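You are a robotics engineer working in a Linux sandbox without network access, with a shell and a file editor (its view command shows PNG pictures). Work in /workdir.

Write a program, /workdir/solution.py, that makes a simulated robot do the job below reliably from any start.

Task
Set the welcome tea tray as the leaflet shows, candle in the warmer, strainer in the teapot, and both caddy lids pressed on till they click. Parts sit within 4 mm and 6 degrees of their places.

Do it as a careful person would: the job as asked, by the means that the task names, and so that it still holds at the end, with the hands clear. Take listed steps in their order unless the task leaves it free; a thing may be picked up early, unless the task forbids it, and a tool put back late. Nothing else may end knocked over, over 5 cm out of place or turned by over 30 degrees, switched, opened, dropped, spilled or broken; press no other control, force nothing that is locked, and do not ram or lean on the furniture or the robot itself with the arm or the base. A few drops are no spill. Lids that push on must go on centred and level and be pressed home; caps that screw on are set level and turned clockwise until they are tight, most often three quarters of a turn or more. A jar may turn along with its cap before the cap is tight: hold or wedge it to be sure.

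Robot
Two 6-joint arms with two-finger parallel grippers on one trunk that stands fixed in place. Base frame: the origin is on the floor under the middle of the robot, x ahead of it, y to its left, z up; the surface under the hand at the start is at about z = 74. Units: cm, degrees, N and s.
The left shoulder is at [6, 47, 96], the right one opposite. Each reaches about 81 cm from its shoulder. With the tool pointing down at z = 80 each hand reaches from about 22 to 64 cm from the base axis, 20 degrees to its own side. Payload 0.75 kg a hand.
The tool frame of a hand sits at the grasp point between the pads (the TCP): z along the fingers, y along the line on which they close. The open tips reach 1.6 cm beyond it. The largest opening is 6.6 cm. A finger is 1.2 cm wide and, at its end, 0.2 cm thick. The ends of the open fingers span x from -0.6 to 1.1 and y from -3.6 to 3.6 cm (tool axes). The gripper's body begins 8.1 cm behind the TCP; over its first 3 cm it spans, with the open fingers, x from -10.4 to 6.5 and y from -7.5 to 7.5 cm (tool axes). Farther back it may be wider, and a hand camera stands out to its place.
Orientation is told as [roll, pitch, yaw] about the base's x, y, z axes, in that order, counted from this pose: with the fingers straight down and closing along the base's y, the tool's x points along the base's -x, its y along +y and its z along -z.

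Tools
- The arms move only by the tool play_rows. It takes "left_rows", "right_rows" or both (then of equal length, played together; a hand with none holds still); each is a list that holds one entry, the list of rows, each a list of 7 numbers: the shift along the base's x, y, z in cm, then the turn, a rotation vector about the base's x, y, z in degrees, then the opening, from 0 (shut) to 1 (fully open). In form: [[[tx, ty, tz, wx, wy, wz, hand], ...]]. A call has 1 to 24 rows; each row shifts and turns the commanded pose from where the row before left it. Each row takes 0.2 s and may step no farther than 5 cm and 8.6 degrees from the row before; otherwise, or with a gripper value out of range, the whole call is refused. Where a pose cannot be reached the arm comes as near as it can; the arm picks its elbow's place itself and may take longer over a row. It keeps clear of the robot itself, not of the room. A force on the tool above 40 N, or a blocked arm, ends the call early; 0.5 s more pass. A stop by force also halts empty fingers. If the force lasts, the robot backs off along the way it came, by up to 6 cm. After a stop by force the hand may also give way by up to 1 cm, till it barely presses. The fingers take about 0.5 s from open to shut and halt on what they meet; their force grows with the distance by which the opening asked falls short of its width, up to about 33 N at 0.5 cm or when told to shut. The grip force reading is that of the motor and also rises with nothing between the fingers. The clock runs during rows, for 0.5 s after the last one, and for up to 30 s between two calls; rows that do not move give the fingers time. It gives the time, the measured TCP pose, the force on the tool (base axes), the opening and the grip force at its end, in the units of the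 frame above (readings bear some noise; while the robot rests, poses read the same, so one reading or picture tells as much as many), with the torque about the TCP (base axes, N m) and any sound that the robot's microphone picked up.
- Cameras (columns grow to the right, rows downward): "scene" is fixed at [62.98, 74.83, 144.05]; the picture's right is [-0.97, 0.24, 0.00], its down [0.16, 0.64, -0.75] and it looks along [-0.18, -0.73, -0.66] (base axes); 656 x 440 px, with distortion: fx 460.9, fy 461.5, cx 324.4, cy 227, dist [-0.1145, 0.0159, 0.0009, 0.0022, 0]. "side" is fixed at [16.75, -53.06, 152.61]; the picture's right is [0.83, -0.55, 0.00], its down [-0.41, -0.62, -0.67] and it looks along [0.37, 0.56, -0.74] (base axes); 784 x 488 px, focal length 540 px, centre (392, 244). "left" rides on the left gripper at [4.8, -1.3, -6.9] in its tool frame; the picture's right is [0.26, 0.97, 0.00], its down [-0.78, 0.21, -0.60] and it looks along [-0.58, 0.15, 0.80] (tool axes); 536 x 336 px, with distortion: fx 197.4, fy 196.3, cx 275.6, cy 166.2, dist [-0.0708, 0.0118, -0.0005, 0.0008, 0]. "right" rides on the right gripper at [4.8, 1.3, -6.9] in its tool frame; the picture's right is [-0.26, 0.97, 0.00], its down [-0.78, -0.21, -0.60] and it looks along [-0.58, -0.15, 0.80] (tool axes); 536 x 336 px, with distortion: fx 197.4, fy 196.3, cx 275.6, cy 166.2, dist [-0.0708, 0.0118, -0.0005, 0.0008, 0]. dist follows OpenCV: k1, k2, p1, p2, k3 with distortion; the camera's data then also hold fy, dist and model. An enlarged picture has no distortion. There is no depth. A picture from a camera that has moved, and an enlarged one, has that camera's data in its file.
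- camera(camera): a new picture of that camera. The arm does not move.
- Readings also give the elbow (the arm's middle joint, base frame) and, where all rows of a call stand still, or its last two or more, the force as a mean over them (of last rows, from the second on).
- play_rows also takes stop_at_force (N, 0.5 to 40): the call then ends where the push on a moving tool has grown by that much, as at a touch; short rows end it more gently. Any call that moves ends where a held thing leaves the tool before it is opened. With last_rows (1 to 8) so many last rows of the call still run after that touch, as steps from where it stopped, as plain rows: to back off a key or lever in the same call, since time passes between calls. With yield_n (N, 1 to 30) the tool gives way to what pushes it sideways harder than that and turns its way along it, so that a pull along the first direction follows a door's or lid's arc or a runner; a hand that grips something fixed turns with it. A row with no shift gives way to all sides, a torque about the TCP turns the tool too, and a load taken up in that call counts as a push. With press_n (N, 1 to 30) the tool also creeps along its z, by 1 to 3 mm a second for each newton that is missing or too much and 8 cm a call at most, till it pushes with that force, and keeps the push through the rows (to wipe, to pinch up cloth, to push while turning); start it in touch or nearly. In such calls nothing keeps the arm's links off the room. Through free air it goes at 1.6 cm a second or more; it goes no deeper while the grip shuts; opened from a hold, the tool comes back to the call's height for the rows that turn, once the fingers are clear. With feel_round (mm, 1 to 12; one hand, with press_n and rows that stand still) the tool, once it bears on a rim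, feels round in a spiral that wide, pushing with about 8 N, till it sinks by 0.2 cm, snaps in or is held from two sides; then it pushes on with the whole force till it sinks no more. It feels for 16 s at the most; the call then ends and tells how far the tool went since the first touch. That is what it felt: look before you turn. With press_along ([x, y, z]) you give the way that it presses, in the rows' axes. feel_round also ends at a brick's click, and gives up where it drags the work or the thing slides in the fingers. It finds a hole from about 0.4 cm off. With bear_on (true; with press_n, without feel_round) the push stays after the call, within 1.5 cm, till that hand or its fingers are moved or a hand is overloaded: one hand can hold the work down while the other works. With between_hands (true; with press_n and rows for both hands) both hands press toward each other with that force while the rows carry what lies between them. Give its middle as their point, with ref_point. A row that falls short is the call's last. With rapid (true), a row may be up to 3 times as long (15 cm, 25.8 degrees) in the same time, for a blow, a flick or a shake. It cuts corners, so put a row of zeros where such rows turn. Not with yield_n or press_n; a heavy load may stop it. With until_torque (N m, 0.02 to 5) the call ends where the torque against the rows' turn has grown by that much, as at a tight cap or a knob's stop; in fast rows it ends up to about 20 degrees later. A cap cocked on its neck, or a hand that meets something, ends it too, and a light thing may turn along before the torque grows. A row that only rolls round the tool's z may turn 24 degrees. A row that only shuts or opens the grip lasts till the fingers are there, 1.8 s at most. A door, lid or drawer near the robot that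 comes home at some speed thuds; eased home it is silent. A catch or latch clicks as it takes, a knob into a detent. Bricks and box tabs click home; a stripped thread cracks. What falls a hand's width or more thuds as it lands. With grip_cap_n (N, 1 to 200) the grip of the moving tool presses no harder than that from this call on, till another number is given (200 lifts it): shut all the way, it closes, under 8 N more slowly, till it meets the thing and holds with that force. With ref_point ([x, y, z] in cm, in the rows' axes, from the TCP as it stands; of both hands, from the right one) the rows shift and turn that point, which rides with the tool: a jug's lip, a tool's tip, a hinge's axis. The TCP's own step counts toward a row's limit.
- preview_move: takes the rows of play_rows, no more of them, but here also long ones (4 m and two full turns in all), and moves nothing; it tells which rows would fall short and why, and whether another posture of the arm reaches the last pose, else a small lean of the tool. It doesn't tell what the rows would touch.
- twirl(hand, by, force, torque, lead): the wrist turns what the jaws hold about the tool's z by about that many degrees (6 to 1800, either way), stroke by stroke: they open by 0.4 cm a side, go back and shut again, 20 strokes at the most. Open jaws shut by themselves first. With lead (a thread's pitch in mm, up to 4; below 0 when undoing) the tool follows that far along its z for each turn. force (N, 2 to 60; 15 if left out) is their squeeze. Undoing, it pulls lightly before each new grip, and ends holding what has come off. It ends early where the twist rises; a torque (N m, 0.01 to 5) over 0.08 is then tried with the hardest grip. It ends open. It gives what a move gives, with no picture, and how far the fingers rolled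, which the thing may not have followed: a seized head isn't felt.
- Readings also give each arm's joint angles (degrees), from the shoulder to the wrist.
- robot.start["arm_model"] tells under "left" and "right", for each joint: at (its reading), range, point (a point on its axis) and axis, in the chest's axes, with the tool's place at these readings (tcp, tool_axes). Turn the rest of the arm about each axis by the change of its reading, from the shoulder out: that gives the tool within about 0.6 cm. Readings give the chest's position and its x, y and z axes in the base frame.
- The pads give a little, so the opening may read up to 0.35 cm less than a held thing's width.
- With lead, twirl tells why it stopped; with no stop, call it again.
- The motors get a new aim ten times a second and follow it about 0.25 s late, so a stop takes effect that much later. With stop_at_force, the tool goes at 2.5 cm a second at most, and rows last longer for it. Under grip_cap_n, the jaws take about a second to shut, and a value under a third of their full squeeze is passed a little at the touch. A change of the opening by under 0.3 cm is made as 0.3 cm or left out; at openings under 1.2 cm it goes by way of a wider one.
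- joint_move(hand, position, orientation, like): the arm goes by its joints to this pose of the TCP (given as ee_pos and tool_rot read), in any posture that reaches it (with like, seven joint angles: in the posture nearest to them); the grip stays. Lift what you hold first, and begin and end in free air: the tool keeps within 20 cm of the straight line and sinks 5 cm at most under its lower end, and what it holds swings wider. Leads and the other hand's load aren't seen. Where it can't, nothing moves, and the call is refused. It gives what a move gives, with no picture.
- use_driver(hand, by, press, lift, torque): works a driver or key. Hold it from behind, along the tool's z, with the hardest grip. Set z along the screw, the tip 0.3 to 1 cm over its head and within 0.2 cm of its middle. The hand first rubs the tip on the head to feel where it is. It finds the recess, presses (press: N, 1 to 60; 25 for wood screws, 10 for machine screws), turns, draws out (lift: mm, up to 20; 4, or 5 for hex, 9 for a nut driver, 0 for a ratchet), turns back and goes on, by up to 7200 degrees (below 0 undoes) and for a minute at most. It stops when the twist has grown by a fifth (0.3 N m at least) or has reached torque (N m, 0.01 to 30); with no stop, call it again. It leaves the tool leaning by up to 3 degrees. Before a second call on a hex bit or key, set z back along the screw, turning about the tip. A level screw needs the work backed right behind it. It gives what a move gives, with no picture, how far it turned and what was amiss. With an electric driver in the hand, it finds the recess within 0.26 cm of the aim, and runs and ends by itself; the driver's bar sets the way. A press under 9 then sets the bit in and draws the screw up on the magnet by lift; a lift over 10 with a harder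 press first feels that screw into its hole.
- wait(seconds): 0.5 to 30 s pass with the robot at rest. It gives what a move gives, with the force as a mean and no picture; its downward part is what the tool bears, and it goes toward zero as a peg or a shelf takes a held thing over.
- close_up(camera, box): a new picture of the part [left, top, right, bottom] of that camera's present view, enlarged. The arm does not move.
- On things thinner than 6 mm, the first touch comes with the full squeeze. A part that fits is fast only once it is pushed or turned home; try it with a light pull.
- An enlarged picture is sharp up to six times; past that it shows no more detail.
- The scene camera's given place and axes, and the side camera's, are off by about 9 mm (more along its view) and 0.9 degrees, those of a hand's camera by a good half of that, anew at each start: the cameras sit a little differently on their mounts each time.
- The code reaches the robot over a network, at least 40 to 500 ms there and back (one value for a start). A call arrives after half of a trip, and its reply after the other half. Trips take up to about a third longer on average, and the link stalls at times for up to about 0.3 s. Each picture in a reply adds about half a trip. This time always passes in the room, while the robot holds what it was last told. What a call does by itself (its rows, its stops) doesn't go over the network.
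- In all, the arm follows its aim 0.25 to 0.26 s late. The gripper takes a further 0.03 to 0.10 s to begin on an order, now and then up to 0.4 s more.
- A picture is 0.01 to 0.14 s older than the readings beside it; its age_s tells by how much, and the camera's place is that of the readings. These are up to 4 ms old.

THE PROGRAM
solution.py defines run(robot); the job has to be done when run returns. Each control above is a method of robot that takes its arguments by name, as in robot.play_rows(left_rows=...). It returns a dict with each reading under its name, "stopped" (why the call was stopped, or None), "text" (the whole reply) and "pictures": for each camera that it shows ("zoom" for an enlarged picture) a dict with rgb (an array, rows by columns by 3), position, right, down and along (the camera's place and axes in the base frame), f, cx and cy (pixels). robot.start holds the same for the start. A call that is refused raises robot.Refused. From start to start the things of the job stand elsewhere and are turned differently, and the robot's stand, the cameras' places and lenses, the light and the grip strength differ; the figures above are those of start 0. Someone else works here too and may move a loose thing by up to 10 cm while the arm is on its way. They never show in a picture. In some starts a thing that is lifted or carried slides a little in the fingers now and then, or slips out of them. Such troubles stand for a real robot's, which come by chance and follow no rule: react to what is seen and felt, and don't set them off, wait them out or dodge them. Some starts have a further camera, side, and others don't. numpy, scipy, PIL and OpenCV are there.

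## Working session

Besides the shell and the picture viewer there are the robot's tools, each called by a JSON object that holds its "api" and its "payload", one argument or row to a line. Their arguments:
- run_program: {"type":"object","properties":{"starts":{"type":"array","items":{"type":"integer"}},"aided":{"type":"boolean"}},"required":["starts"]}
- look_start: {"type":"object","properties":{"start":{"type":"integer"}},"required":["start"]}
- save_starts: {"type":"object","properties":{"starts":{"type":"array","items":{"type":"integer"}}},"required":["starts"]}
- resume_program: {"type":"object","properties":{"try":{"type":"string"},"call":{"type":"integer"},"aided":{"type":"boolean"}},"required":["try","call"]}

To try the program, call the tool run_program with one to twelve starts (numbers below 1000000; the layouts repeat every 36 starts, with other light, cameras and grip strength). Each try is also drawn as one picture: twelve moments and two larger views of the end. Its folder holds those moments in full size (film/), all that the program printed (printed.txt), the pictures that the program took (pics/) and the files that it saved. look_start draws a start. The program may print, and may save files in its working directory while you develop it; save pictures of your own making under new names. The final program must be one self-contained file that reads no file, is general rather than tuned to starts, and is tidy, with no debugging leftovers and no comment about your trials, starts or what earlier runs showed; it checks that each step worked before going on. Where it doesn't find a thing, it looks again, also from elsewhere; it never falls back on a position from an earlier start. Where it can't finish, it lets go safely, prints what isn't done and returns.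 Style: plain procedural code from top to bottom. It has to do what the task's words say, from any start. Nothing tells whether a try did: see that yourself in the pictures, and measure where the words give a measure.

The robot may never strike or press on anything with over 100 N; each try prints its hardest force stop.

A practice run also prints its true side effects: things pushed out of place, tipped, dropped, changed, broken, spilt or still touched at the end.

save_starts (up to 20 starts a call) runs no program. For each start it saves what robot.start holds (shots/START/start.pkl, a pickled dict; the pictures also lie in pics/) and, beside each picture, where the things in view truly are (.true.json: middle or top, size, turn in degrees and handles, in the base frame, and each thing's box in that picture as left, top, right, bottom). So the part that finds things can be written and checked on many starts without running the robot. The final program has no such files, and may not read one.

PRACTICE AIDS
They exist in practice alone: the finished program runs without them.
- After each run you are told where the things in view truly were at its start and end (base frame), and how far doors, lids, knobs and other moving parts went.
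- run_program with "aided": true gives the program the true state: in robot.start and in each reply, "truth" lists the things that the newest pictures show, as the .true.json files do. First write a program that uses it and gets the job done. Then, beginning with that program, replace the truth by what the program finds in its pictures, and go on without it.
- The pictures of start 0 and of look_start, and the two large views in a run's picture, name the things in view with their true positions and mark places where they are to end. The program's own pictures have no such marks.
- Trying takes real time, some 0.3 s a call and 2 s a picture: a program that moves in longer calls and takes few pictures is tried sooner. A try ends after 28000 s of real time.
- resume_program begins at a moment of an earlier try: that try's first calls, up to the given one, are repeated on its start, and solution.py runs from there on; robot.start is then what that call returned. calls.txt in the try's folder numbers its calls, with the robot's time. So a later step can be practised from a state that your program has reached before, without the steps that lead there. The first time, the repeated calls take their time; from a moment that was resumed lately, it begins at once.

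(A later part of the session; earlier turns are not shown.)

```bash
cd /workdir; cat src/i_looks.py src/j_hands.py
```

```text
# ------------------------------------------------------------------ keeping track of things

def look(robot, hand):
    """Takes a picture into the filter. What does not show where the map has it counts as lost."""
    view = prepare(take_view(robot, hand))
    view["found"] = observe(view)
    view["pose"] = camera_pose(view)
    for name, (share, count) in view["found"].items():
        if share < 0.2 and count >= 40 and (name == "tray" or not things_on(THINGS[name])):
            note("   LOST", name, "%.2f" % share, count)  #D
            THINGS[name]["lost"] = True
    snapshot(view)  #D
    return view


def doubt_of(thing, sideways, upward, tilt):
    return spread(sideways, upward, tilt, 6 if thing["kind"] in ("teapot", "tray") else 0.01)


def try_pose(views, thing, T, doubt, tries=0):
    """The pose near T that fits the views best, and the share of the thing's edges that show there."""
    kept, thing["pose"] = thing["pose"], T
    share = refit(views, thing, doubt, tries)
    T, thing["pose"] = thing["pose"], kept
    return share, T


def locate(robot, hand, thing):
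    """Makes sure that the thing is where the map has it, and corrects small shifts."""
    view = look(robot, hand)
    doubt = doubt_of(thing, 0.5, 0.3, 5) if thing["askew"] else doubt_of(thing, 0.5, 0.02, 0.1)
    share, T = try_pose([view], thing, thing["pose"], doubt, 600)
    step = difference(T, thing["pose"])
    note("   locate %.2f" % share, step)  #D
    thing["lost"] = share < 0.4
    if thing["lost"]:
        raise Trouble(f"the {thing['name']} is not where it was")
    if np.linalg.norm(step[:3]) > 0.2 or np.linalg.norm(step[3:]) > 2:
        thing["pose"] = T
        forget(thing["name"], doubt / 6)
        observe(view)


def look_in_hand(robot, thing):
    """Finds how the held thing sits in the fingers. Gives the step by which it has slid."""
    view = look(robot, thing["hand"])
    tool = true_tool(thing["hand"], view["q"])
    T, R = tool @ thing["grip"], tool[:3, :3]
    J = np.block([[R, np.radians(np.cross(R.T, T[:3, 3] - apply(tool, PAD)).T)], [np.zeros((3, 3)), R]])
    share, seen = try_pose([view], thing, T, J @ np.diag(np.square([0.2, 0.06, 0.2, 2.5, 4, 2.5])) @ J.T, 400)
    if share < 0.6:
        wide = try_pose([view], thing, T, J @ np.diag(np.square([0.5, 0.1, 0.5, 5, 14, 7])) @ J.T, 3000)
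        share, seen = wide if wide[0] > share + 0.05 else (share, seen)
    step = difference(inverse(tool) @ seen, thing["grip"])
    note("   in hand %.2f" % share, step)  #D
    if share < 0.4:
        raise Trouble(f"the {thing['name']} does not show in the hand")
    thing.update(grip=inverse(tool) @ seen, pose=seen)
    return step


def foot_height(thing, T, end):
    """How far the highest point of the thing's foot is over where it would be at the end."""
    return T[2, 3] - end[2, 3] + section(thing["kind"])[1, 0] * np.sin(np.radians(lean(T)))


def sits_right(thing, T, place):
    step = difference(T, place_of(place))
    turned = thing["kind"] == "teapot" and abs(step[5]) > 3.5
    return np.hypot(*step[:2]) < 0.35 and abs(step[2]) < 0.3 and foot_height(thing, T, place_of(place)) < 0.45 and not turned


def enter(thing, T, level):
    """Puts a thing on the map as it was seen, with what rides on it, and notes whether it is in its place."""
    seat = thing["seat"]
    if seat and sits_right(thing, T, seat):
        T = pose(levelled(T)[:3, :3], (*T[:2, 3], place_of(seat)[2, 3] - CLICK * thing["clicked"]))
        put_on_map(thing["name"], T, 0.07, 0.02, 0.1, SEATS[seat][0])
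    else:
        thing.update(seat=None, clicked=False)
        put_on_map(thing["name"], T, 0.3, *((0.01, 0.05) if level else (0.25, 3.0)), beside="tray")
    for rider in riders(thing):
        enter(rider, place_of(rider["seat"]), True)


def viewpoints(hand, point, height=27.0):
    """Poses from which the hand's camera looks down on a point of the table, from three sides."""
    for turn in (0, 35, -35):
        tilts = np.arange(-20, 41, 10.0)
        tools = tool_pose(np.zeros(3), heading(point - SHOULDER[hand]) + turn, tilts)
        cameras = tools @ ARMS[hand]["mount"]
        tools[:, :3, 3] = (*point[:2], TABLE) + height * cameras[:, :3, 2] / cameras[:, 2:3, 2] - cameras[:, :3, 3]
        costs = np.where(tools[:, 0, 3] > STAND[0], hold_costs(hand, tools, OPEN, 1.0, standing()) + tilts / 8, np.inf)
        if np.isfinite(costs.min()):
            yield tools[costs.argmin()]


def hand_for(point):
    """The hand that holds something, else the one that is nearer to the point."""
    if held_thing():
        return held_thing()["hand"]
    return min(HANDS, key=lambda hand: np.linalg.norm(point - SHOULDER[hand]) + 10 * ARMS[hand]["parked"])


def recognise(views, thing, area):
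    """Looks for a lost thing: where it was, on the table, or askew on something else. True if it shows."""
    name = thing["name"]
    guesses = [spot_things(views, [name], area, floor).get(name) for floor in (TABLE, TABLE + TRAY_DECK)]
    best = (0.5, None, True)
    for guess in [thing] + [guess for guess in guesses if guess]:
        T = guess["pose"]
        seen = sorted(views, key=lambda view: -len(outline(view, guess, standing(thing), 8.0)[0]))[:3]
        stays = guess is thing and thing["seat"] is not None
        if stays or abs(T[2, 3] - TABLE) < 0.1:
            share, level = try_pose(seen, thing, T, doubt_of(thing, 0.1 if stays else 0.4, 0.02, 0.1), 500)
            best = max(best, (share + 0.15 * stays, level, True), key=lambda fit: fit[0])
            note("   recognise level %.2f" % share, level[:3, 3], stays)  #D
        share, askew = try_pose(seen, thing, T, doubt_of(thing, 0.6, 0.5, 9), 1500)
        note("   recognise askew %.2f" % share, askew[:3, 3], "lean %.0f" % lean(askew))  #D
        best = max(best, (share - 0.08, askew, False), key=lambda fit: fit[0])
    if best[1] is None:
        return False
    seat = thing["seat"]
    enter(thing, *best[1:])
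    if seat and not thing["seat"] and SEATS[seat][0] != "tray":
        THINGS[SEATS[seat][0]]["lost"] = True
    return True


def recognise_tray(view):
    """Looks for the tray, with all that sits on it, round where it was. True if it shows."""
    tray, kept = THINGS["tray"], THINGS["tray"]["pose"]
    group = [tray] + [thing for thing in standing() if thing["seat"] and not thing["lost"]]
    on_tray, best = [inverse(kept) @ thing["pose"] for thing in group], (0.5, kept)
    spotted = spot_tray(view)[1]
    if spotted[:, 0] @ kept[:, 0] < 0:
        spotted = spotted @ upright(0, 0, 0, 180)
    for T, doubts in ((kept, [0.5]), (spotted, [2.0, 0.6]), (kept, [5.0, 2.0, 0.6])):
        for sideways in doubts + [0.2]:
            for thing, local in zip(group, on_tray):
                thing["pose"] = T @ local
            search(view, tray, group, list(THINGS.values()), spread(sideways, 0.01, 0.01, 3 * sideways), 4000)
            T = tray["pose"]
        best = max(best, try_pose([view], tray, T, spread(0.3, 0.02, 0.05, 1.0)), key=lambda fit: fit[0])
        note("   recognise tray %.2f" % best[0], difference(best[1], kept))  #D
        if best[0] > 0.64:
            break
    for thing, local in zip(group, on_tray):
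        thing["pose"] = best[1] @ local
        if best[1] is not kept:
            put_on_map(thing["name"], thing["pose"], 0.2 if thing is tray else 0.07, beside="tray")
    return best[1] is not kept


def find_again(robot, thing):
    """Looks for a lost thing from three sides, then over the whole table. What does not show leaves the map."""
    point, views = thing["pose"][:3, 3], []
    hand = hand_for(point)
    area = np.clip(point[:2] + [(-16, -16), (16, 16)], *AREA)
    note("find", thing["name"], hand, point)  #D
    if not held_thing():
        open_on_the_way(robot, hand)
    for T in viewpoints(hand, point, 33.0 if held_thing() else 27.0):
        travel(robot, hand, T)
        views.append(look(robot, hand))
        if recognise_tray(views[-1]) if thing["kind"] == "tray" else recognise(views, thing, area):
            observe(views[-1])
            return
    if thing["kind"] == "tray":
        raise Trouble("the tray does not show")
    for lap in range(2):
        park(robot, hand)
        for view in walk_round(robot, lap):
            observe(prepare(view))
            views.append(dict(view, pose=camera_pose(view)))
        if recognise(views, thing, AREA):
            return
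    for other in things_on(thing):
        other.update(seat=None, lost=True)
    del THINGS[thing["name"]]


# ------------------------------------------------------------------ taking, setting down and pressing

def clearance(thing):
    """How far the fingertips have to rise from their grip to be over the thing."""
    return extent(thing["kind"])[1] - GRIPS[thing["kind"]].height


def grasp(robot, thing, hand, grip, opening):
    """Shuts the fingers on a thing as planned. Gives the thing's pose in the tool."""
    rule = GRIPS[thing["kind"]]
    open_on_the_way(robot, hand, opening)
    travel(robot, hand, raised(levelled(thing["pose"]) @ grip, clearance(thing) + 2.5))
    locate(robot, hand, thing)
    aside = min((opening - rule.width) / 2.8, 0.22)
    steer(robot, hand, raised(thing["pose"] @ grip, clearance(thing) + 0.5), PAD, 0.7 * aside, 0.35, 3)
    steer(robot, hand, thing["pose"] @ grip, PAD, 0.25, 0.25, 2)
    locate(robot, hand, thing)
    miss = steer(robot, hand, thing["pose"] @ grip, PAD, 0.22, 0.17, 3)
    if np.linalg.norm(miss) > 0.6:
        raise Trouble(f"the hand does not get at the {thing['name']}")
    held = inverse(true_tool(hand)) @ thing["pose"]
    SOUNDS.clear()
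    set_fingers(robot, hand, 0, rule.squeeze)
    note("   grip miss", miss, "width", ARMS[hand]["width"])  #D
    if not max(rule.width - 0.65, 0.06) < ARMS[hand]["width"] < rule.width + 0.4:
        set_fingers(robot, hand, opening)
        thing["lost"] = True
        raise Trouble(f"the grip on the {thing['name']} failed")
    # The fingers centre the thing between them as they shut.
    held[1, 3] = inverse(grip)[1, 3] + (held[1, :3] - inverse(grip)[1, :3]) @ -apply(grip, PAD)
    return held


def take(robot, leg):
    """Takes a thing and lifts it."""
    thing, hand = leg["thing"], leg["hand"]
    held = grasp(robot, thing, hand, leg["grip"], leg["opening"])
    depth = SEATS[thing["seat"]][2] if thing["seat"] else 0.0
    thing.update(grip=held, held=True, hand=hand, width=ARMS[hand]["width"], seat=None, goal=leg["place"],
                 spot=leg["spot"], stalls=0)
    for rider in riders(thing):
        rider["lost"] = True
    rise_by(robot, hand, depth + 2.0, 0.4)


def slide_tray(robot, end, hand, grip):
    """Pinches the tray's rim and slides the tray over the table to this pose."""
    tray, arm = THINGS["tray"], ARMS[hand]
    held = grasp(robot, tray, hand, grip, GRIPS["tray"].opening)
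    tray["lost"] = True
    move(robot, hand, straight_way(hand, true_tool(hand), end @ inverse(held)), 0.25, free=False)
    aim_through(robot, hand, [arm["q"] - arm["sag"]], 0.5)
    T = true_tool(hand) @ held
    note("   slid", difference(T, tray["pose"]), "of", difference(end, tray["pose"]))  #D
    tray["pose"] = upright(*T[:2, 3], yaw=heading(T[:, 0]))
    set_fingers(robot, hand, GRIPS["tray"].opening)
    rise_by(robot, hand, 3.0)


def destination(thing):
    """Where the held thing goes: the name of its place, or None for a spot on the table, and its pose there."""
    goal, any_turn = thing["goal"], thing["kind"] != "teapot"
    if thing["spot"] is not None and thing["stalls"] < 2:
        end = plan_end(thing, [thing["spot"]], 0.0, any_turn)
        if end is not None:
            return None, end
    elif thing["spot"] is None and thing["stalls"] < 3:
        end = plan_end(thing, [place_of(goal)], SEATS[goal][2], any_turn)
        if end is not None:
            return goal, end
    spots = free_spots(thing)
    end = plan_end(thing, spots, 0.0, True) if spots else None
    if end is None:
        raise Trouble(f"there is no room for the {thing['name']}")
    return None, end


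def lower(robot, thing, end, rise, aside):
    """Brings the foot of the held thing over its end, and lowers it till it is down or bears on the rim."""
    hand, foot = thing["hand"], thing["grip"][:3, 3]
    end = nudged(end, np.r_[aside, 0, 0, 0, 0])
    goal = end @ inverse(thing["grip"])
    for _ in range(4):
        miss = difference(true_tool(hand) @ thing["grip"], end)
        aligned = np.hypot(*miss[:2]) < (0.08 if rise else 0.3) and np.linalg.norm(miss[3:]) < 2.4
        if miss[2] < rise - 0.3 or aligned and miss[2] < rise + 1.0:
            break
        move(robot, hand, way_to(hand, raised(goal, rise + 0.45), foot), 0.5)
    for height in ([rise - 0.9] if rise > 1 else []) + [-0.15, -0.45]:
        move(robot, hand, way_to(hand, raised(goal, height), foot), 0.3, free=False)
        left = apply(true_tool(hand), foot) - end[:3, 3]
        note("   lower from", miss[:3], "to %.2f" % height, "left", left)  #D
        if left[2] < 0.15 or rise and left[2] > rise - 0.15:
            break


def is_down(thing, end, rise):
    """Whether the whole foot of the held thing is below the rim or, where there is none, on the table."""
    step, highest = difference(thing["pose"], end), foot_height(thing, thing["pose"], end)
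    note("   down?", step[:3], "highest %.2f" % highest, "lean %.1f" % lean(thing["pose"]))  #D
    return step[2] < 0.35 and highest < rise - 0.1 and np.hypot(*step[:2]) < 0.4 if rise else step[2] < 0.9


def centre(robot, thing, place):
    """Uses the play in a seat of the stack to bring the held thing nearer to the place that the leaflet gives."""
    hand, foot = thing["hand"], thing["grip"][:3, 3]
    miss = (apply(true_tool(hand), foot) - (THINGS["tray"]["pose"] @ seat_pose(place))[:3, 3]) * (1, 1, 0)
    if np.linalg.norm(miss) > 0.13:
        goal = shifted(true_tool(hand), 0.1 * UP - unit(miss) * min(np.linalg.norm(miss), 0.3))
        move(robot, hand, way_to(hand, goal, foot), 0.3, free=False)
        note("   centre", miss, "->", apply(true_tool(hand), foot) - (THINGS["tray"]["pose"] @ seat_pose(place))[:3, 3])  #D


def let_go(robot, thing, place):
    """Opens the fingers, rises, and looks at the thing. Unless it plainly stands as it should, it counts as lost."""
    hand, tool, rule = thing["hand"], true_tool(thing["hand"]), GRIPS[thing["kind"]]
    T, others = tool @ thing["grip"], standing(*riders(thing))
    widths = [width for width in np.linspace(rule.opening, release_width(thing), 5)
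              if room(apply(tool, finger_points(width)), others).min() > 0.15]
    set_fingers(robot, hand, max(widths + [release_width(thing)]))
    thing.update(pose=T, held=False, lost=True, seat=place)
    note("   sprang", apply(inverse(tool) @ true_tool(hand), PAD) - PAD, len(widths))  #D
    if abs(apply(inverse(tool) @ true_tool(hand), PAD)[1]) > 0.2:
        steer(robot, hand, tool, PAD, 0.2, 0.5, 2)
    move(robot, hand, straight_way(hand, true_tool(hand), raised(tool, clearance(thing) + 2.5)), 0.5)
    view = look(robot, hand)
    foot = place_of(place)[:3, 3] if place else (*T[:2, 3], TABLE)
    share, level = try_pose([view], thing, pose(levelled(T)[:3, :3], foot), doubt_of(thing, 0.1 if place else 0.3, 0.05, 0.4), 300)
    other, askew = try_pose([view], thing, T, doubt_of(thing, 0.3, 0.3, 5), 1500)
    note("   let go level %.2f" % share, level[:3, 3] - foot, "askew %.2f" % other, askew[:3, 3] - foot, "lean %.1f" % lean(askew), "turn %.1f" % (difference(level, place_of(place))[5] if place == "teapot" else 0))  #D
    T = level if share > other - 0.12 else askew
    if max(share, other) > 0.4 and (not place or sits_right(thing, T, place)):
        enter(thing, T, T is level)
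        observe(view)
    note("   seat", thing["seat"], "lost", thing["lost"])  #D


def set_down(robot, thing):
    """Carries the held thing to its destination and sets it down. It stays in the hand if that needs a new plan."""
    hand = thing["hand"]
    place, end = destination(thing)
    rise, turn = (SEATS[place][2], inverse(place_of(place)) @ end) if place else (0.0, None)
    note("  set down", thing["name"], place, end[:3, 3])  #D
    travel(robot, hand, raised(end, rise + 2.0) @ inverse(thing["grip"]), 0.8)
    slid = look_in_hand(robot, thing)
    if place and THINGS["tray"]["lost"] or np.linalg.norm(slid[3:]) > 7:
        return
    if place:
        end = place_of(place) @ turn
        steer(robot, hand, raised(end, rise + 0.8) @ inverse(thing["grip"]), thing["grip"][:3, 3], 0.2, 0.3, 1)
        look_in_hand(robot, thing)
    # A foot that bears on a rim slides away from the shoulder, so it is aimed a little short.
    inward = unit((SHOULDER[hand] - end[:3, 3])[:2])
    for attempt in range(3):
        end = place_of(place) @ turn if place else end
        aside = 0.04 * inward + 0.1 * thing["stalls"] ** 0.5 * rot("z", 120 * attempt + 60 * thing["stalls"])[:2, :2] @ inward
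        lower(robot, thing, end, rise, aside)
        look_in_hand(robot, thing)
        if is_down(thing, place_of(place) if place else end, rise):
            if place in ("ring", "teapot", "strainer", "lid"):
                centre(robot, thing, place)
            let_go(robot, thing, place)
            return
        rise_by(robot, hand, max(end[2, 3] + rise + 0.6 - thing["pose"][2, 3], 0.4))
    thing["stalls"] += 1


def heard_click():
    return any(word in sound for sound in SOUNDS for word in ("snap", "click"))


def press_home(robot, cap):
    """Presses on the middle of a caddy's lid with the shut fingertips, harder and harder, till it clicks."""
    R = grip_poses("cap")[..., :3, :3]
    tools = pose(R, apply(cap["pose"], UP * extent("cap")[1]) - R @ TIP)
    costs = np.array([hold_costs(hand, tools, 0.0, 2.5, standing(cap, THINGS[SEATS[cap["seat"]][0]]))
                      + (TILTS[:, None] / 25) ** 2 + ARMS[hand]["parked"]
                      + 3 * (readings_for(hand, tools)[..., 1] - HIGHEST[1] + 7).clip(0) for hand in HANDS])
    best = np.unravel_index(costs.argmin(), costs.shape)
    hand, turned = HANDS[best[0]], R[best[1:]]
    if not np.isfinite(costs[best]):
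        raise Trouble(f"no hand gets at the {cap['name']}")
    note("press", cap["name"], hand, "tilt", TILTS[best[2]], "cost %.1f" % costs[best])  #D
    travel(robot, hand, raised(tools[best[1:]], 2.5))
    locate(robot, hand, cap)
    set_fingers(robot, hand, 0, 10)
    goal = pose(turned, apply(cap["pose"], UP * extent("cap")[1]) - turned @ TIP)
    steer(robot, hand, raised(goal, 0.5), TIP, 0.2, 0.3, 3)
    move(robot, hand, way_to(hand, raised(goal, -0.25), TIP), 0.3, free=False)
    aim, q = ARMS[hand]["aim"], ARMS[hand]["q"]
    for force in PUSHES:
        reply = aim_through(robot, hand, [np.minimum(aim + push_offsets(hand, q, TIP, force), HIGHEST)], 0.3)
        drift = apply(true_tool(hand), TIP) - apply(goal, TIP)
        note("   push", force, reply[hand + "_contact_force"], "drift", drift, "dq", ARMS[hand]["q"] - q, SOUNDS)  #D
        if heard_click() or np.hypot(*drift[:2]) > 1.1:
            break
    aim_through(robot, hand, [aim], 0.5)
    rise_by(robot, hand, 3.0)


def recover(robot):
    """After trouble: notes whether a held thing is gone, and lifts the hands off the work."""
    take_readings(robot.wait(seconds=0.5))
    thing = held_thing()
    if thing:
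        hand = thing["hand"]
        thing["stalls"] += 1
        if ARMS[hand]["width"] < max(thing["width"] - 0.8, 0.06):
            T = true_tool(hand) @ thing["grip"]
            thing.update(pose=upright(*T[:2, 3], yaw=heading(T[:, 0])), held=False, lost=True)
            ARMS[hand]["opening"] = GRIPS[thing["kind"]].opening / OPEN
    for hand in HANDS:
        if room(apply(true_tool(hand), carried_points(hand)), standing()).min() < 1.5:
            rise_by(robot, hand, 4.0)
```

```bash
cd /workdir; cat src/k_task.py; cat build.py devtail.py ed.py
```

```text
# ------------------------------------------------------------------ the job

MOST_TRIES = 8


def open_places():
    return [place for step in STEPS for place in step if not seated_in(place)]


def fitting(place):
    """The loose things that belong in this place."""
    twins = KINDS[place] in ("cap", "cup", "milk")
    return [thing for thing in standing() if not thing["seat"]
            and (thing["kind"] == KINDS[place] if twins else thing["name"] == place)]


def ready(place):
    """Whether all is done that has to be done before this place is filled."""
    support = SEATS[place][0]
    return support == "tray" or bool(seated_in(support)) and (place != "ring" or bool(seated_in("candle")))


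def leg_for(thing, place, detour=False):
    return dict(plan_leg(thing, place_of(place), SEATS[place][2], detour), thing=thing, place=place)


def leg_aside(thing):
    """A leg that takes a thing, or first what lies on it, to a free spot."""
    above = [other for other in things_on(thing) if not any(other is rider for rider in riders(thing))]
    return leg_aside(above[0]) if above else leg_for(thing, thing["name"], True)


def cheapest_leg(place):
    """The best next leg toward filling this place: with what belongs there, or with what lies in the way."""
    radius, height = extent(KINDS[place]) if place != "teapot" else section("teapot").max(0)
    shaft = np.vstack([circle(0, 0, z, r, 0.7)[0] for r in (radius, radius / 2) for z in np.arange(0, height + 3)])
    for other in in_the_way(apply(place_of(place), shaft), 0.2):
        if other["name"] != SEATS[place][0] and not any(other is thing for thing in fitting(place)):
            return leg_aside(other)
    legs = [leg_aside(thing) if len(things_on(thing)) > len(riders(thing)) else leg_for(thing, place)
            for thing in fitting(place)]
    return min(legs, key=lambda leg: leg["cost"], default={"cost": np.inf})


def access(thing, T, width):
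    return min(grip_costs(hand, thing, T, width, 2.0).min() for hand in HANDS)


def prospects(things, places):
    """How hard it is to get at these things where they stand, and at these places."""
    return np.array([access(thing, levelled(thing["pose"]), GRIPS[thing["kind"]].opening) for thing in things]
                    + [access(fitting(place)[0], place_of(place), release_width(fitting(place)[0])) for place in places])


def look_ahead(leg):
    """The leg that has to come first because this one would shut off a thing or a place; else this leg."""
    thing, end = leg["thing"], place_of(leg["place"])
    step = next(step for step in STEPS if leg["place"] in step)
    things = [other for other in standing(thing) if other["kind"] != "tray" and not other["seat"]
              and np.linalg.norm((other["pose"] - end)[:2, 3]) < 28]
    places = [place for place in open_places() if place != leg["place"] and fitting(place)
              and place not in ("ring", "teapot", "strainer", "lid")]
    before = prospects(things, places)
    kept, thing["pose"] = thing["pose"], end
    after = prospects(things, places)
    thing["pose"] = kept
    for item, now, then in zip(things + places, before, after):
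        first = None
        if isinstance(item, dict):
            if then > max(TIGHT, now + 4) and not item.get("moved aside"):
                first, item["moved aside"] = leg_aside(item), True
        elif then > (now + 0.7 if item in step else max(1.6 * TIGHT, now + 6)):
            first = cheapest_leg(item if ready(item) or item == "candle" else SEATS[item][0])
        if first and np.isfinite(first["cost"]):
            note("   first", item["name"] if isinstance(item, dict) else "place " + item, "%.1f -> %.1f" % (now, then))  #D
            return first
    return leg


def make_way(place):
    """A leg that takes a loose thing aside, if that lets a hand at what belongs in this place."""
    for thing in fitting(place):
        for other in standing(thing):
            if other["kind"] != "tray" and not other["seat"] and np.linalg.norm((other["pose"] - thing["pose"])[:2, 3]) < 22:
                other["held"] = True
                helps = np.isfinite(leg_for(thing, place)["cost"])
                other["held"] = False
                if helps and np.isfinite(leg_aside(other)["cost"]):
                    return leg_aside(other)
    return {"cost": np.inf}


def next_leg(tries):
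    """The next thing to carry, in the leaflet's order. None if nothing more can be done."""
    for place in open_places():
        if place == "warmer" and tries["candle"] and not seated_in("candle"):
            place = "candle"
        elif not ready(place):
            continue
        if tries[place] < MOST_TRIES:
            leg = cheapest_leg(place)
            if not np.isfinite(leg["cost"]):
                leg = make_way(place)
            if place == "candle" and seated_in("warmer") and (tries[place] >= 4 or not np.isfinite(leg["cost"])):
                # The candle does not go in with the warmer on the tray: the warmer comes off for it.
                tries[place] += 1
                leg = leg_aside(THINGS["warmer"])
            elif np.isfinite(leg["cost"]) and leg["spot"] is None:
                leg = look_ahead(leg)
            if np.isfinite(leg["cost"]):
                tries[leg["place"]] += 1
                return leg
    return None


def settle_tray(robot, tries):
    """The leaflet's first step: brings the empty tray within reach, if it is not. False if nothing is to be done."""
    end = plan_tray() if tries["tray"] < 7 and not things_on(THINGS["tray"]) else None
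    if end is None:
        return False
    tries["tray"] += 1
    WORLD["tray goal"] = end
    legs = [leg_aside(thing) for thing in in_the_way(swept_by_tray(end), 0.8)]
    note("tray to", difference(end, THINGS["tray"]["pose"]), [(leg["thing"]["name"], leg["cost"]) for leg in legs])  #D
    if not legs:
        tries["tray"] += 1
        slide_tray(robot, end, *plan_pinch(end))
    elif np.isfinite(min(leg["cost"] for leg in legs)):
        take(robot, min(legs, key=lambda leg: leg["cost"]))
    return True


def inspect(robot):
    """Looks at both ends of the tray once more. False if something is in doubt."""
    for x in (7.0, -8.0):
        point = apply(THINGS["tray"]["pose"], np.array([x, 0, 0]))
        hand = hand_for(point)
        open_on_the_way(robot, hand)
        for T in viewpoints(hand, point, 27.0 if x > 0 else 33.0):
            travel(robot, hand, T)
            view = look(robot, hand)
            note("inspect", {name: (round(share, 2), count) for name, (share, count) in view["found"].items()})  #D
            teapot = seated_in("teapot")
            if teapot and x < 0:
                share, T = try_pose([view], teapot, teapot["pose"], doubt_of(teapot, 0.1, 0.02, 0.1), 500)
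                note("   teapot %.2f" % share, difference(T, place_of("teapot")))  #D
                teapot["lost"] |= share > 0.5 and not sits_right(teapot, T, "teapot")
            break
    return not any(thing["lost"] for thing in THINGS.values())


def advance(robot, tries):
    """Does the next thing that is called for. False when there is none."""
    held = held_thing()
    lost = [thing for thing in THINGS.values() if thing["lost"] and (thing["kind"] == "tray" or not held)]
    caps = [thing for thing in THINGS.values() if thing["kind"] == "cap" and thing["seat"] and not thing["clicked"]
            and tries["press", thing["name"]] < 4]
    if lost:
        find_again(robot, lost[0])
    elif held:
        set_down(robot, held)
    elif caps and heard_click():
        caps[0]["clicked"] = True
        enter(caps[0], caps[0]["pose"], True)
        SOUNDS.clear()
    elif caps:
        tries["press", caps[0]["name"]] += 1
        press_home(robot, caps[0])
    elif not settle_tray(robot, tries):
        leg = next_leg(tries)
        if leg is None:
            tries["inspect"] += 1
            return tries["inspect"] < 4 and not inspect(robot)
        note(leg["thing"]["name"], "->", leg["place"], leg["hand"], "cost %.1f" % leg["cost"], "tilt %.0f" % (180 - lean(leg["grip"])), "spot", leg["spot"] is not None)  #D
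        take(robot, leg)
    return True


def finish(robot):
    """Puts down what is still in the hand, takes the hands away and tells what is not done."""
    thing = held_thing()
    if thing:
        thing.update(spot=None, stalls=3)
        end = destination(thing)[1]
        travel(robot, thing["hand"], raised(end, 2.0) @ inverse(thing["grip"]), 0.8)
        lower(robot, thing, end, 0.0, np.zeros(2))
        let_go(robot, thing, None)
    for hand in HANDS:
        if not ARMS[hand]["parked"]:
            park(robot, hand)


def run(robot):
    start_up(robot)
    if not survey(robot):
        print("Nothing is done: the tray was not found.")
        return
    tries, troubled = collections.Counter(), False
    while tries["steps"] < 200 and tries["troubles"] < 16:
        tries["steps"] += 1
        try:
            if troubled:
                troubled = False
                recover(robot)
            elif not advance(robot, tries) or held_thing() and held_thing()["stalls"] > 6:
                break
        except (Trouble, robot.Refused) as trouble:
            print(trouble)
            note("TROUBLE", trouble)  #D
            tries["troubles"] += 1
            troubled = True
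    try:
        finish(robot)
    except (Trouble, robot.Refused) as trouble:
        print(trouble)
    undone = [f"{place} in its place" for place in open_places()]
    undone += [f"{thing['name']} clicked" for thing in THINGS.values() if thing["kind"] == "cap" and not thing["clicked"]]
    print("Not done: " + ", ".join(undone) if undone else "The tray is set.")
    note("END", undone)  #D
import glob,sys
parts=[open(f).read() for f in sorted(glob.glob('/workdir/src/[a-y]_*.py'))]
s=''.join(parts)
for extra in sys.argv[1:]: s+='\n\n'+open(extra).read()
open('/workdir/solution.py','w').write(s); compile(s,'solution.py','exec'); print(len(s.split('\n')),'lines')
import pickle, time
np.set_printoptions(precision=2,suppress=True,linewidth=200,floatmode="fixed")
DEV={"calls":0,"truth":None,"t":0,"snaps":[],"moves":[],"log":None,"t0":time.time()}
NAMES={'welcome tea tray':'tray','teapot warmer':'warmer','warmer candle':'candle','steel warmer ring':'ring','green teapot':'teapot','tea strainer':'strainer','teapot lid':'lid','white tea cup':'cup','milk portion':'milk','green tea caddy':'caddy','red tea caddy':'caddy','caddy lid':'cap'}
def note(*a):
    if DEV["log"] is None: DEV["log"]=open("log.txt","w")
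    DEV["log"].write("%d|"%DEV["calls"]+" ".join(map(str,a))+"\n"); DEV["log"].flush()
def snapshot(view):
    with open("snaps.pkl","ab") as f:
        pickle.dump(dict(call=view["call"],hand=view["hand"],pose=view["pose"],q=view["q"],read=view["read"],tool=view["tool"],found=view.get("found"),truth=view["truth"],
            arm={k:v for k,v in ARMS[view["hand"]].items()},things={n:dict(t) for n,t in THINGS.items()},
            world=dict(WORLD) if view.get("found") is not None else None,arms={h:dict(a) for h,a in ARMS.items()}),f)
class Spy:
    def __init__(self,robot): self.robot,self.Refused,self.start=robot,robot.Refused,robot.start
    def __getattr__(self,name):
        def call(**k):
            r=getattr(self.robot,name)(**k); DEV["calls"]+=1
            if name=="camera": DEV["truth"]=r.get("truth")
            else:
                extra=[l for l in r["text"].split("\n") if l and not l.startswith(("left","right","chest","t:"))]
                if extra or r["stopped"]: note("      >>",r["stopped"],extra)
                with open("moves.pkl","ab") as f: pickle.dump(dict(call=DEV["calls"],name=name,k=k,aims={h:a.get("aim") for h,a in ARMS.items()},r={a:b for a,b in r.items() if a not in("text","pictures","truth")}),f)
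            return r
        return call
_take_view=take_view
def take_view(robot,hand):
    v=_take_view(robot,hand); v["call"]=DEV["calls"]; v["truth"]=DEV["truth"]; return v
_run=run
def run(robot):
    try: _run(Spy(robot))
    except Exception:
        import traceback; note(traceback.format_exc()); raise
    finally: note("real %.0f cpu %.0f"%(time.time()-DEV["t0"],time.process_time()))
def sub(f,a,b):
    s=open('/workdir/src/'+f).read(); assert s.count(a)==1,(f,a,s.count(a)); open('/workdir/src/'+f,'w').write(s.replace(a,b))
def between(f,a,b,new):
    s=open('/workdir/src/'+f).read(); i=s.index(a); j=s.index(b,i) if b else len(s); open('/workdir/src/'+f,'w').write(s[:i]+new+s[j:])
```

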